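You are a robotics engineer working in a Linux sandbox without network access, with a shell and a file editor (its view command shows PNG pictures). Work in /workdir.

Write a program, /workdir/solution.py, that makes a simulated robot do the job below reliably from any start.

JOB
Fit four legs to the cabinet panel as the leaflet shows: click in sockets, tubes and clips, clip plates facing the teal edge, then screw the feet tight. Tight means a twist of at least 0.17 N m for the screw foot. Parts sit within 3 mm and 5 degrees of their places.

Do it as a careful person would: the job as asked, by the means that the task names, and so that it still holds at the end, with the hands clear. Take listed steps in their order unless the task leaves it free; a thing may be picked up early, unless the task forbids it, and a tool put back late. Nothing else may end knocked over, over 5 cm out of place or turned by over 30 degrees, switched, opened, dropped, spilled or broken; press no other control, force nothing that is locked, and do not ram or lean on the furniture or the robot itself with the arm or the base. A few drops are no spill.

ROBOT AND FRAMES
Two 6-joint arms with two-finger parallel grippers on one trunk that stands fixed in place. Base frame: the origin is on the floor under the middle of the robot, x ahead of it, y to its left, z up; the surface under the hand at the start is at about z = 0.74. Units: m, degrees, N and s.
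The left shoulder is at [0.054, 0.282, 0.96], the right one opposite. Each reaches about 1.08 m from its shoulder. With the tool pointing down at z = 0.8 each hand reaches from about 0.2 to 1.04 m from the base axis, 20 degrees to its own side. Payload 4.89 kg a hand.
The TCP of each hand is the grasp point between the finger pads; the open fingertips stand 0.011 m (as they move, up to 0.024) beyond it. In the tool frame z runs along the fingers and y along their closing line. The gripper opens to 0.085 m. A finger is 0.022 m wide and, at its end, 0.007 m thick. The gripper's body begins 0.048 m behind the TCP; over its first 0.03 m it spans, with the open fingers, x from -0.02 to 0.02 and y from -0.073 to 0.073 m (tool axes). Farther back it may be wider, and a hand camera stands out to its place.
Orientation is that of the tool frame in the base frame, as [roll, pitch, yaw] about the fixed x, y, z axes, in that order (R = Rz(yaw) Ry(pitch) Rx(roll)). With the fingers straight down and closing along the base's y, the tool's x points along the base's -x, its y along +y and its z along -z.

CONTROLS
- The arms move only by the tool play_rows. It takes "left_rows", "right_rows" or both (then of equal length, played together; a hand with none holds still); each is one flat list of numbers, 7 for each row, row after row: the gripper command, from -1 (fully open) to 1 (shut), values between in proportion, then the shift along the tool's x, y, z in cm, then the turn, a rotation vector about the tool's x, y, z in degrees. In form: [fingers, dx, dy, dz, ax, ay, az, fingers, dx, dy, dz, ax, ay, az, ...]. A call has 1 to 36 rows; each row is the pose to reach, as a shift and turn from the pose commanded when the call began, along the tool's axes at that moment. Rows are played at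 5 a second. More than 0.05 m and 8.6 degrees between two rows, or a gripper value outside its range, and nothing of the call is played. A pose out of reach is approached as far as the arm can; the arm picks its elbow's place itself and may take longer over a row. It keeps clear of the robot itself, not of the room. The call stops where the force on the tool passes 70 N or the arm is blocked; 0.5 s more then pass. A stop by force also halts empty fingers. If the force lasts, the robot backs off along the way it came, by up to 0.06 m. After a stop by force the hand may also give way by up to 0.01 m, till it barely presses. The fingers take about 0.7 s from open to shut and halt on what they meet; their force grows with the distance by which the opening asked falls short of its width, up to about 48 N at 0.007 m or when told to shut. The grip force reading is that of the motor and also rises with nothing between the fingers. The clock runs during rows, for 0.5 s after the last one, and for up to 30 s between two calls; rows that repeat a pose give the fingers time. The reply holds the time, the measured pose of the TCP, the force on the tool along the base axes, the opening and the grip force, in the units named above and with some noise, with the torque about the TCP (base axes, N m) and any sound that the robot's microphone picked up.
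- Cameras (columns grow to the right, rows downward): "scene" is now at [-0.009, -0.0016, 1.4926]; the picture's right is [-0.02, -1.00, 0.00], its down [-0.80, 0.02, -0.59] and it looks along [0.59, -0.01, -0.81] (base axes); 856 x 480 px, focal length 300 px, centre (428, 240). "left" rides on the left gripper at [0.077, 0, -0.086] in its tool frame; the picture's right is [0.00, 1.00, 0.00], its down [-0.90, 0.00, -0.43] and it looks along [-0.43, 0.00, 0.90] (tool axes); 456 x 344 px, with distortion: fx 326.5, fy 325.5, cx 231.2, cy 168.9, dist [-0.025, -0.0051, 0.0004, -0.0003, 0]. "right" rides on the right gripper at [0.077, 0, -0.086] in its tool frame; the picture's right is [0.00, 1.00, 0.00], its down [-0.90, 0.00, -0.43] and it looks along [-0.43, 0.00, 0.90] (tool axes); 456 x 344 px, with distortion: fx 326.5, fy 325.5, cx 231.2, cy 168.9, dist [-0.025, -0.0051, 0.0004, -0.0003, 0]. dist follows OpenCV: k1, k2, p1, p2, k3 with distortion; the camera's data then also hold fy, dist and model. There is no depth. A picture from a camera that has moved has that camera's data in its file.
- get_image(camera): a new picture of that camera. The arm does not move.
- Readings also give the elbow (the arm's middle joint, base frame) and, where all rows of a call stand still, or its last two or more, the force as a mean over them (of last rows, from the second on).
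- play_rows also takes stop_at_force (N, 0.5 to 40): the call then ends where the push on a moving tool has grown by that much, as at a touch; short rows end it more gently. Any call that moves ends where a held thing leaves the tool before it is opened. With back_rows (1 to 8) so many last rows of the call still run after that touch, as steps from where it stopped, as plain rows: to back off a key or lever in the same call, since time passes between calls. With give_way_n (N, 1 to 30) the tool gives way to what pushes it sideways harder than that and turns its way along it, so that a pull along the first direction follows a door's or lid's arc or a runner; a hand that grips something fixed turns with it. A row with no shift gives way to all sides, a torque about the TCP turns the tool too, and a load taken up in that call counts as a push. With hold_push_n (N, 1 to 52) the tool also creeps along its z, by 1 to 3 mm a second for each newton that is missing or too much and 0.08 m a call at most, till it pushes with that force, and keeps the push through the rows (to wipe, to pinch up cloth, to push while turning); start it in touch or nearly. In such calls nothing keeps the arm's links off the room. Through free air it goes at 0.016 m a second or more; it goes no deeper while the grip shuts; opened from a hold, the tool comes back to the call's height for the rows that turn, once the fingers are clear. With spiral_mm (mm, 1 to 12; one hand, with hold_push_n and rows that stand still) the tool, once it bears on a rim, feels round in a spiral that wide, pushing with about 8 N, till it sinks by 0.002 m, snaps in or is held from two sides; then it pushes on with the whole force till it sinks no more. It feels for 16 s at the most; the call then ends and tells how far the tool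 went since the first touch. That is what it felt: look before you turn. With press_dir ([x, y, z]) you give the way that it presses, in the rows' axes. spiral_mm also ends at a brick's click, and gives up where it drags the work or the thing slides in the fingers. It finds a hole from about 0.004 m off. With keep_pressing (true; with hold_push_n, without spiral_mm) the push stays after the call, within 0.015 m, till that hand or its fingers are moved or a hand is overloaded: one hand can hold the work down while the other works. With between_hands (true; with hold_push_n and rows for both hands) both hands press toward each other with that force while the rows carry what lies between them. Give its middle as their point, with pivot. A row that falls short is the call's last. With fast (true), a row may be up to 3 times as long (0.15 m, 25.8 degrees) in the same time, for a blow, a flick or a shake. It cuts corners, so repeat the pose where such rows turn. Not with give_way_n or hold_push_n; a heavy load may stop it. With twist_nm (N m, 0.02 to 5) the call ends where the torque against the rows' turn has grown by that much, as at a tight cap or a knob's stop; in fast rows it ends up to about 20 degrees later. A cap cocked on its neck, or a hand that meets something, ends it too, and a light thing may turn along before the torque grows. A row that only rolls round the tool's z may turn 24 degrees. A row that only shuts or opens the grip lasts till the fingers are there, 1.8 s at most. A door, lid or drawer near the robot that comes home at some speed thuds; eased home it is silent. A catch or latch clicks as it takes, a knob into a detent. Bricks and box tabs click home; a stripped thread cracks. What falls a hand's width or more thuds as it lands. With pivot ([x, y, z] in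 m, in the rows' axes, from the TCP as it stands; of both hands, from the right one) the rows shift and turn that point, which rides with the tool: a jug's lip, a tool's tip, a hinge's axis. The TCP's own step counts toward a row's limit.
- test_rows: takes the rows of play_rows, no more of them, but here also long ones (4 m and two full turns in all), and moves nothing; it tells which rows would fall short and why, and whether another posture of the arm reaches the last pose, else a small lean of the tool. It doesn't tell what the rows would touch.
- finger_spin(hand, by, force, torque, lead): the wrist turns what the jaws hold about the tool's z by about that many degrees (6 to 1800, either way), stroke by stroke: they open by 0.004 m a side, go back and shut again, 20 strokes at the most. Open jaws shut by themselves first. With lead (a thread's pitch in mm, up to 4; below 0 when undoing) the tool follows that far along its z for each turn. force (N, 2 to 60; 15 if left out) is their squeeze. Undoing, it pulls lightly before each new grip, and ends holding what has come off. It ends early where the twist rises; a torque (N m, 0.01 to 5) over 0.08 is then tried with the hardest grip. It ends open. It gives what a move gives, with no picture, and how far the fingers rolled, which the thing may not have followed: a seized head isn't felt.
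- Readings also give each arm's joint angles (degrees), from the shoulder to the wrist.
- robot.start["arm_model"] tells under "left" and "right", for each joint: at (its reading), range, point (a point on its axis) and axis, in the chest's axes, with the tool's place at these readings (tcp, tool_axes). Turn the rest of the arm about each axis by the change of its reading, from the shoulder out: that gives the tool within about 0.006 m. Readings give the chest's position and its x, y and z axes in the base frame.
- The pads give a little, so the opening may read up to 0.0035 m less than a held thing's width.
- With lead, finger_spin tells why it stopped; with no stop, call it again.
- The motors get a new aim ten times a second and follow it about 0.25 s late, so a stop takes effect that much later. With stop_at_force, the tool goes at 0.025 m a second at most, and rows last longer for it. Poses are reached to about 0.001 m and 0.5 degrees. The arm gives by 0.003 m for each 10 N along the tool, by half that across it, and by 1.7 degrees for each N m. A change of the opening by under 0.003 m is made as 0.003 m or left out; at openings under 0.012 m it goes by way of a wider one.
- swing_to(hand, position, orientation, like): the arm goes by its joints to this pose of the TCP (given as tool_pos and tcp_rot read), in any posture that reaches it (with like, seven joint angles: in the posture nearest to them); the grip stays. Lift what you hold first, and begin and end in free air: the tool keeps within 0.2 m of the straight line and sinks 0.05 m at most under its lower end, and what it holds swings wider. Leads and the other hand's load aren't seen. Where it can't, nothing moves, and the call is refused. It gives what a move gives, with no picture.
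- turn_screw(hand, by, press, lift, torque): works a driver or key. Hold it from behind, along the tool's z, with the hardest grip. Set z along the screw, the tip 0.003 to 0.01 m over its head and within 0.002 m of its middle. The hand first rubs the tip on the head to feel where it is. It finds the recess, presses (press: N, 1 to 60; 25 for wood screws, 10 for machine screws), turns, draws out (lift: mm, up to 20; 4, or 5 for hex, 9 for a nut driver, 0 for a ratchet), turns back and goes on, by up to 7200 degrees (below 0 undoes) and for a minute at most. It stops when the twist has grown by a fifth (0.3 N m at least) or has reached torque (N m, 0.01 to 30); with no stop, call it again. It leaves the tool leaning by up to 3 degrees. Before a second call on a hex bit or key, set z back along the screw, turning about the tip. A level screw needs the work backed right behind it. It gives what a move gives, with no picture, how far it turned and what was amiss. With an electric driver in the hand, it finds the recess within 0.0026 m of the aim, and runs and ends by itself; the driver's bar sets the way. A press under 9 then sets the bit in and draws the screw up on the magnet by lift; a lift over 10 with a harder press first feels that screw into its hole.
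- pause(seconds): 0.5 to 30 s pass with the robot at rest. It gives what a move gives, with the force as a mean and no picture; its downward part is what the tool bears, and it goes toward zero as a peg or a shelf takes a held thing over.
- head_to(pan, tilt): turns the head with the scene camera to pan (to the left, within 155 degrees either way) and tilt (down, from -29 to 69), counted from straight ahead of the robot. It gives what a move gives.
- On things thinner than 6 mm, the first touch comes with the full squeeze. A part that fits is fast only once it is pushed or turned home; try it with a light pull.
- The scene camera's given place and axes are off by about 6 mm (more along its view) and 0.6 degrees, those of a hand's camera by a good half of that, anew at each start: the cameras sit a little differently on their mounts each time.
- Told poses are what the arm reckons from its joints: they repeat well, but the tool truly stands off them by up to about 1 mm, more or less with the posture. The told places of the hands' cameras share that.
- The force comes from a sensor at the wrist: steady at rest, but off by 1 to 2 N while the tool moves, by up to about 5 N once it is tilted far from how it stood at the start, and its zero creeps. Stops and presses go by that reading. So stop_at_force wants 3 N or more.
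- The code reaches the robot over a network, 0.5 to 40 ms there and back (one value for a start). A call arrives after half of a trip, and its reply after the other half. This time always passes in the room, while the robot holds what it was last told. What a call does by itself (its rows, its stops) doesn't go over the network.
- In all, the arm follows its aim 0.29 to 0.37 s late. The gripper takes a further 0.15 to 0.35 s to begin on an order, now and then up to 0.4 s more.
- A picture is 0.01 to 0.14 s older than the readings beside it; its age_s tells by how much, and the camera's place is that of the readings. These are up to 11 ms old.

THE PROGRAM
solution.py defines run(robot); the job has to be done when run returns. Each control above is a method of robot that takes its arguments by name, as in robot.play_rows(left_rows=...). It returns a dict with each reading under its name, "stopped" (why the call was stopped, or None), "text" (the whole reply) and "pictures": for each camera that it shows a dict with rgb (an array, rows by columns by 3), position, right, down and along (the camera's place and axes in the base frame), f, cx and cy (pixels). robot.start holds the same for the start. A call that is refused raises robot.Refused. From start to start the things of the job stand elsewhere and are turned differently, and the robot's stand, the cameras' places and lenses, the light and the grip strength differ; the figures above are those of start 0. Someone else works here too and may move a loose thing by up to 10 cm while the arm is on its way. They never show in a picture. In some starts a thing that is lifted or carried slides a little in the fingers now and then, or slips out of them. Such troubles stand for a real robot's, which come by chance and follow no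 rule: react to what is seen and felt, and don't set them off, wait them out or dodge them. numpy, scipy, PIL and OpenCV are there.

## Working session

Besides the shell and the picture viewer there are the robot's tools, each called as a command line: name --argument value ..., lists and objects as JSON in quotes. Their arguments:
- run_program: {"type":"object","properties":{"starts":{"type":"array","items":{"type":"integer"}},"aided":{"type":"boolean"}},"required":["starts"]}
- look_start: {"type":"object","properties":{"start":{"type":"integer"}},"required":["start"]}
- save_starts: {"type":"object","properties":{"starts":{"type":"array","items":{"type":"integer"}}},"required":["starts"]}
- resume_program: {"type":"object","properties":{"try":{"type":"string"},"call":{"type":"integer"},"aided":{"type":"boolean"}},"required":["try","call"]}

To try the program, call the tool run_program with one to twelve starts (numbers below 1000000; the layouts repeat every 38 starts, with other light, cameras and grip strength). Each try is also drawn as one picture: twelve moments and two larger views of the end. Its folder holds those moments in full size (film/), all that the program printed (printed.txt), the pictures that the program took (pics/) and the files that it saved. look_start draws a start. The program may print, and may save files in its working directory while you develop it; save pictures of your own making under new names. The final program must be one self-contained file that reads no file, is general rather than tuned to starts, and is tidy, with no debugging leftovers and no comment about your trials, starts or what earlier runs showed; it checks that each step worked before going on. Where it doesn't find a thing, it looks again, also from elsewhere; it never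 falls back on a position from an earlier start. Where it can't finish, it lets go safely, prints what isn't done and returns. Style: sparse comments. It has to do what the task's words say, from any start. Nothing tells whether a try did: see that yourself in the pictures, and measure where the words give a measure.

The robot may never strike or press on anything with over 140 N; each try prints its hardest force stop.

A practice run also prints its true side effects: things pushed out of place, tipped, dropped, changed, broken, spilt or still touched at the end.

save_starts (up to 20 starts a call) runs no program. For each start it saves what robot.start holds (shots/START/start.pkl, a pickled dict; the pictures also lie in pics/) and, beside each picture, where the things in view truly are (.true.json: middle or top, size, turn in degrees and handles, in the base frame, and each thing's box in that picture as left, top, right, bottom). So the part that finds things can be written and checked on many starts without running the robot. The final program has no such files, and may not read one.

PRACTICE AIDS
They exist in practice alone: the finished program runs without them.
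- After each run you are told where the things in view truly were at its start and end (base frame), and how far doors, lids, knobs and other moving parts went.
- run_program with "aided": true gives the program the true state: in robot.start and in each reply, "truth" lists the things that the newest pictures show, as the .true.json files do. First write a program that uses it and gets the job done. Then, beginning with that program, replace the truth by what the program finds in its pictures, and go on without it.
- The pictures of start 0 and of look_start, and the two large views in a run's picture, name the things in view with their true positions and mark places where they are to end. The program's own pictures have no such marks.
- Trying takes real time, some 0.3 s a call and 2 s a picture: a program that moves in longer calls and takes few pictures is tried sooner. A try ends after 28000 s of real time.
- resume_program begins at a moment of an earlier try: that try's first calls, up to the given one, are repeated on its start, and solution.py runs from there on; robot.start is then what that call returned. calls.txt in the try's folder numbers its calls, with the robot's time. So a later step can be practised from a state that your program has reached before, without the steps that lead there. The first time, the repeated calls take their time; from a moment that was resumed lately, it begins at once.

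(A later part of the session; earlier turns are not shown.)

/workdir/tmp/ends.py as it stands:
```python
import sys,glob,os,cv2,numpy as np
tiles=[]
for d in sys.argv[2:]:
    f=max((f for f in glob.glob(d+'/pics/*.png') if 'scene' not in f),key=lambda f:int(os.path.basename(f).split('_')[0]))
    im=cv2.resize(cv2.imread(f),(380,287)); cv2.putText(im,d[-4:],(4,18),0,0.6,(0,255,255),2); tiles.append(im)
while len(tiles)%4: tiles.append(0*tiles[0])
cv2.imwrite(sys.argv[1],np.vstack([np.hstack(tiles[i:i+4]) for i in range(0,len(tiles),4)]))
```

```bash
cd /workdir && cmp solution.py tmp/final_050.py && echo same && wc -l solution.py && python -c "import ast;ast.parse(open('solution.py').read());print('parses')" && grep -n "open(\|pickle\|np.load\|imread\|imwrite\|truth\|\.save(" solution.py | head; grep -n "#" solution.py | head -60; python tmp/ends.py tmp/ends_052.png runs/052_start20*
```

```text
same
1941 solution.py
parses
118:# Shapes of the parts and the hand
302:# Pictures and furniture
544:# Finding parts in pictures
811:# The table
898:# Moving an arm
1135:# Looking round
1138:# The tone to look for, its heights over the table, and the part's tone; a standing tube shows by its dark mouth.
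1358:# Choosing grips
1364:# Where on its axis a part is gripped, how far the fingertips go past that and the width there (mm),
1365:# and the range of angles between the fingers and the way the part goes in.
1565:# The job
1569:# How far a part's lower end sinks below the mouth before it counts as entered, and the openings on and beside its rim.
1645:        if shape is CLIP and arm.gap < 0.045:  # Held by its ring alone, a clip may turn in the fingers.
1790:        if arm.reading("ft_force")[2] < idle - 3.5:  # It sticks in its seat, and the panel would come up with it.
```

```bash
cd /workdir && ls runs | tail -20 && for d in runs/052_start20*; do echo "== $d"; tail -n 6 $d/printed.txt; done
```

```text
045_start2025
046_start2021
047_start2021
048_start2021
049_start2021
050_start2021
051_start2021
052_start2026
052_start2027
052_start2028
052_start2029
052_start2030
052_start2031
052_start2032
052_start2033
052_start2034
052_start2035
052_start2036
052_start2037
053_start2036
== runs/052_start2026
Not confirmed: the clip of leg 1 may not face the teal edge.
== runs/052_start2027
All four legs are fitted and their feet are tight.
== runs/052_start2028
All four legs are fitted and their feet are tight.
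== runs/052_start2029
All four legs are fitted and their feet are tight.
== runs/052_start2030
All four legs are fitted and their feet are tight.
== runs/052_start2031
All four legs are fitted and their feet are tight.
== runs/052_start2032
Trying again: the tube isn't seen where it lay.
All four legs are fitted and their feet are tight.
== runs/052_start2033
Trying again: the socket slipped out of the right hand.
Trying again: the clip slipped out of the right hand.
All four legs are fitted and their feet are tight.
== runs/052_start2034
All four legs are fitted and their feet are tight.
== runs/052_start2035
All four legs are fitted and their feet are tight.
== runs/052_start2036
All four legs are fitted and their feet are tight.
== runs/052_start2037
All four legs are fitted and their feet are tight.
```

View /workdir/tmp/ends_052.png

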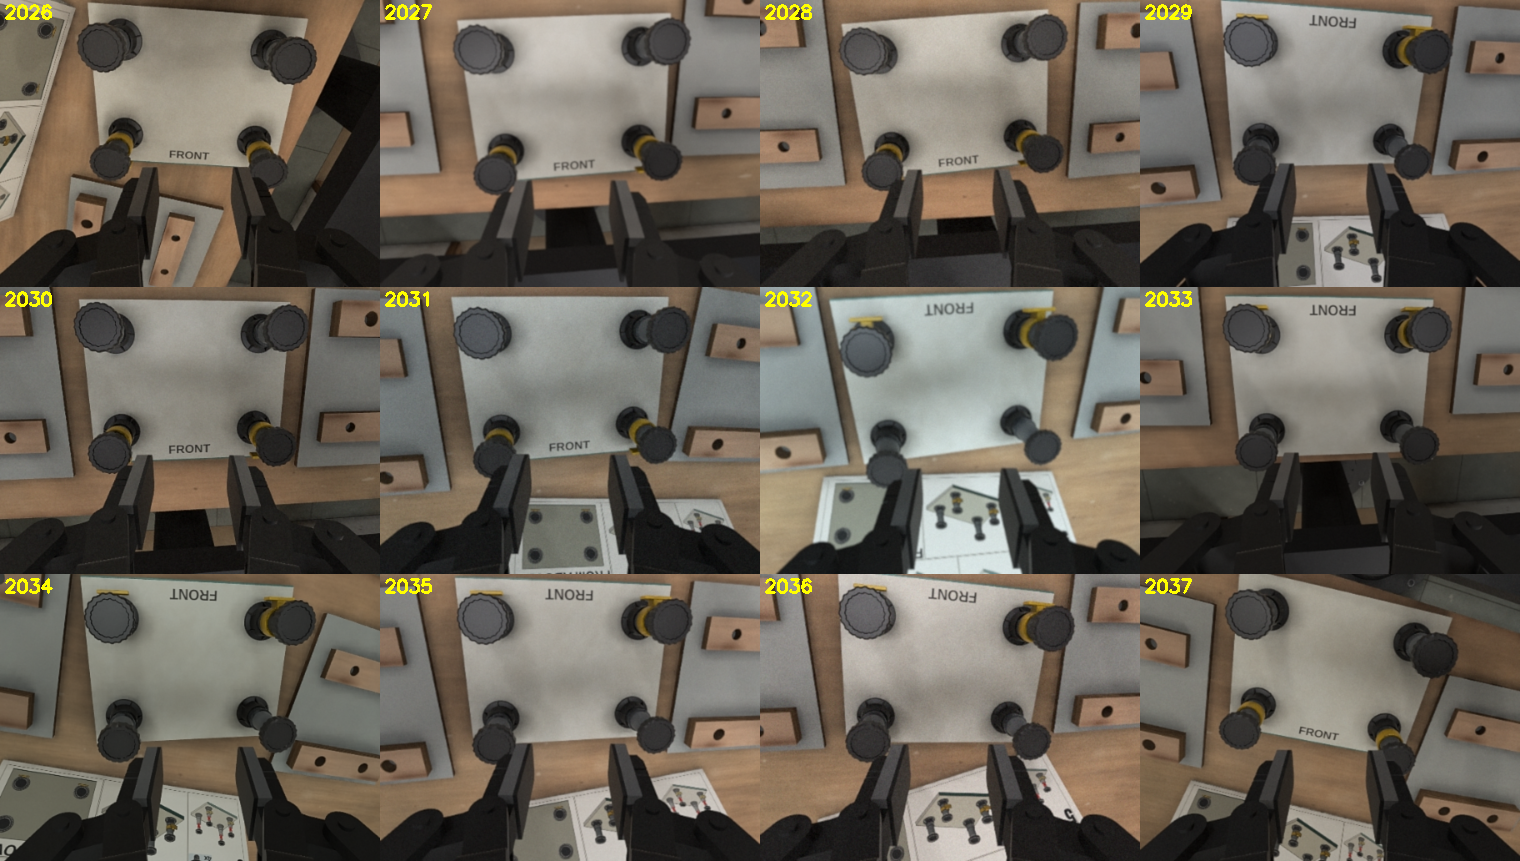

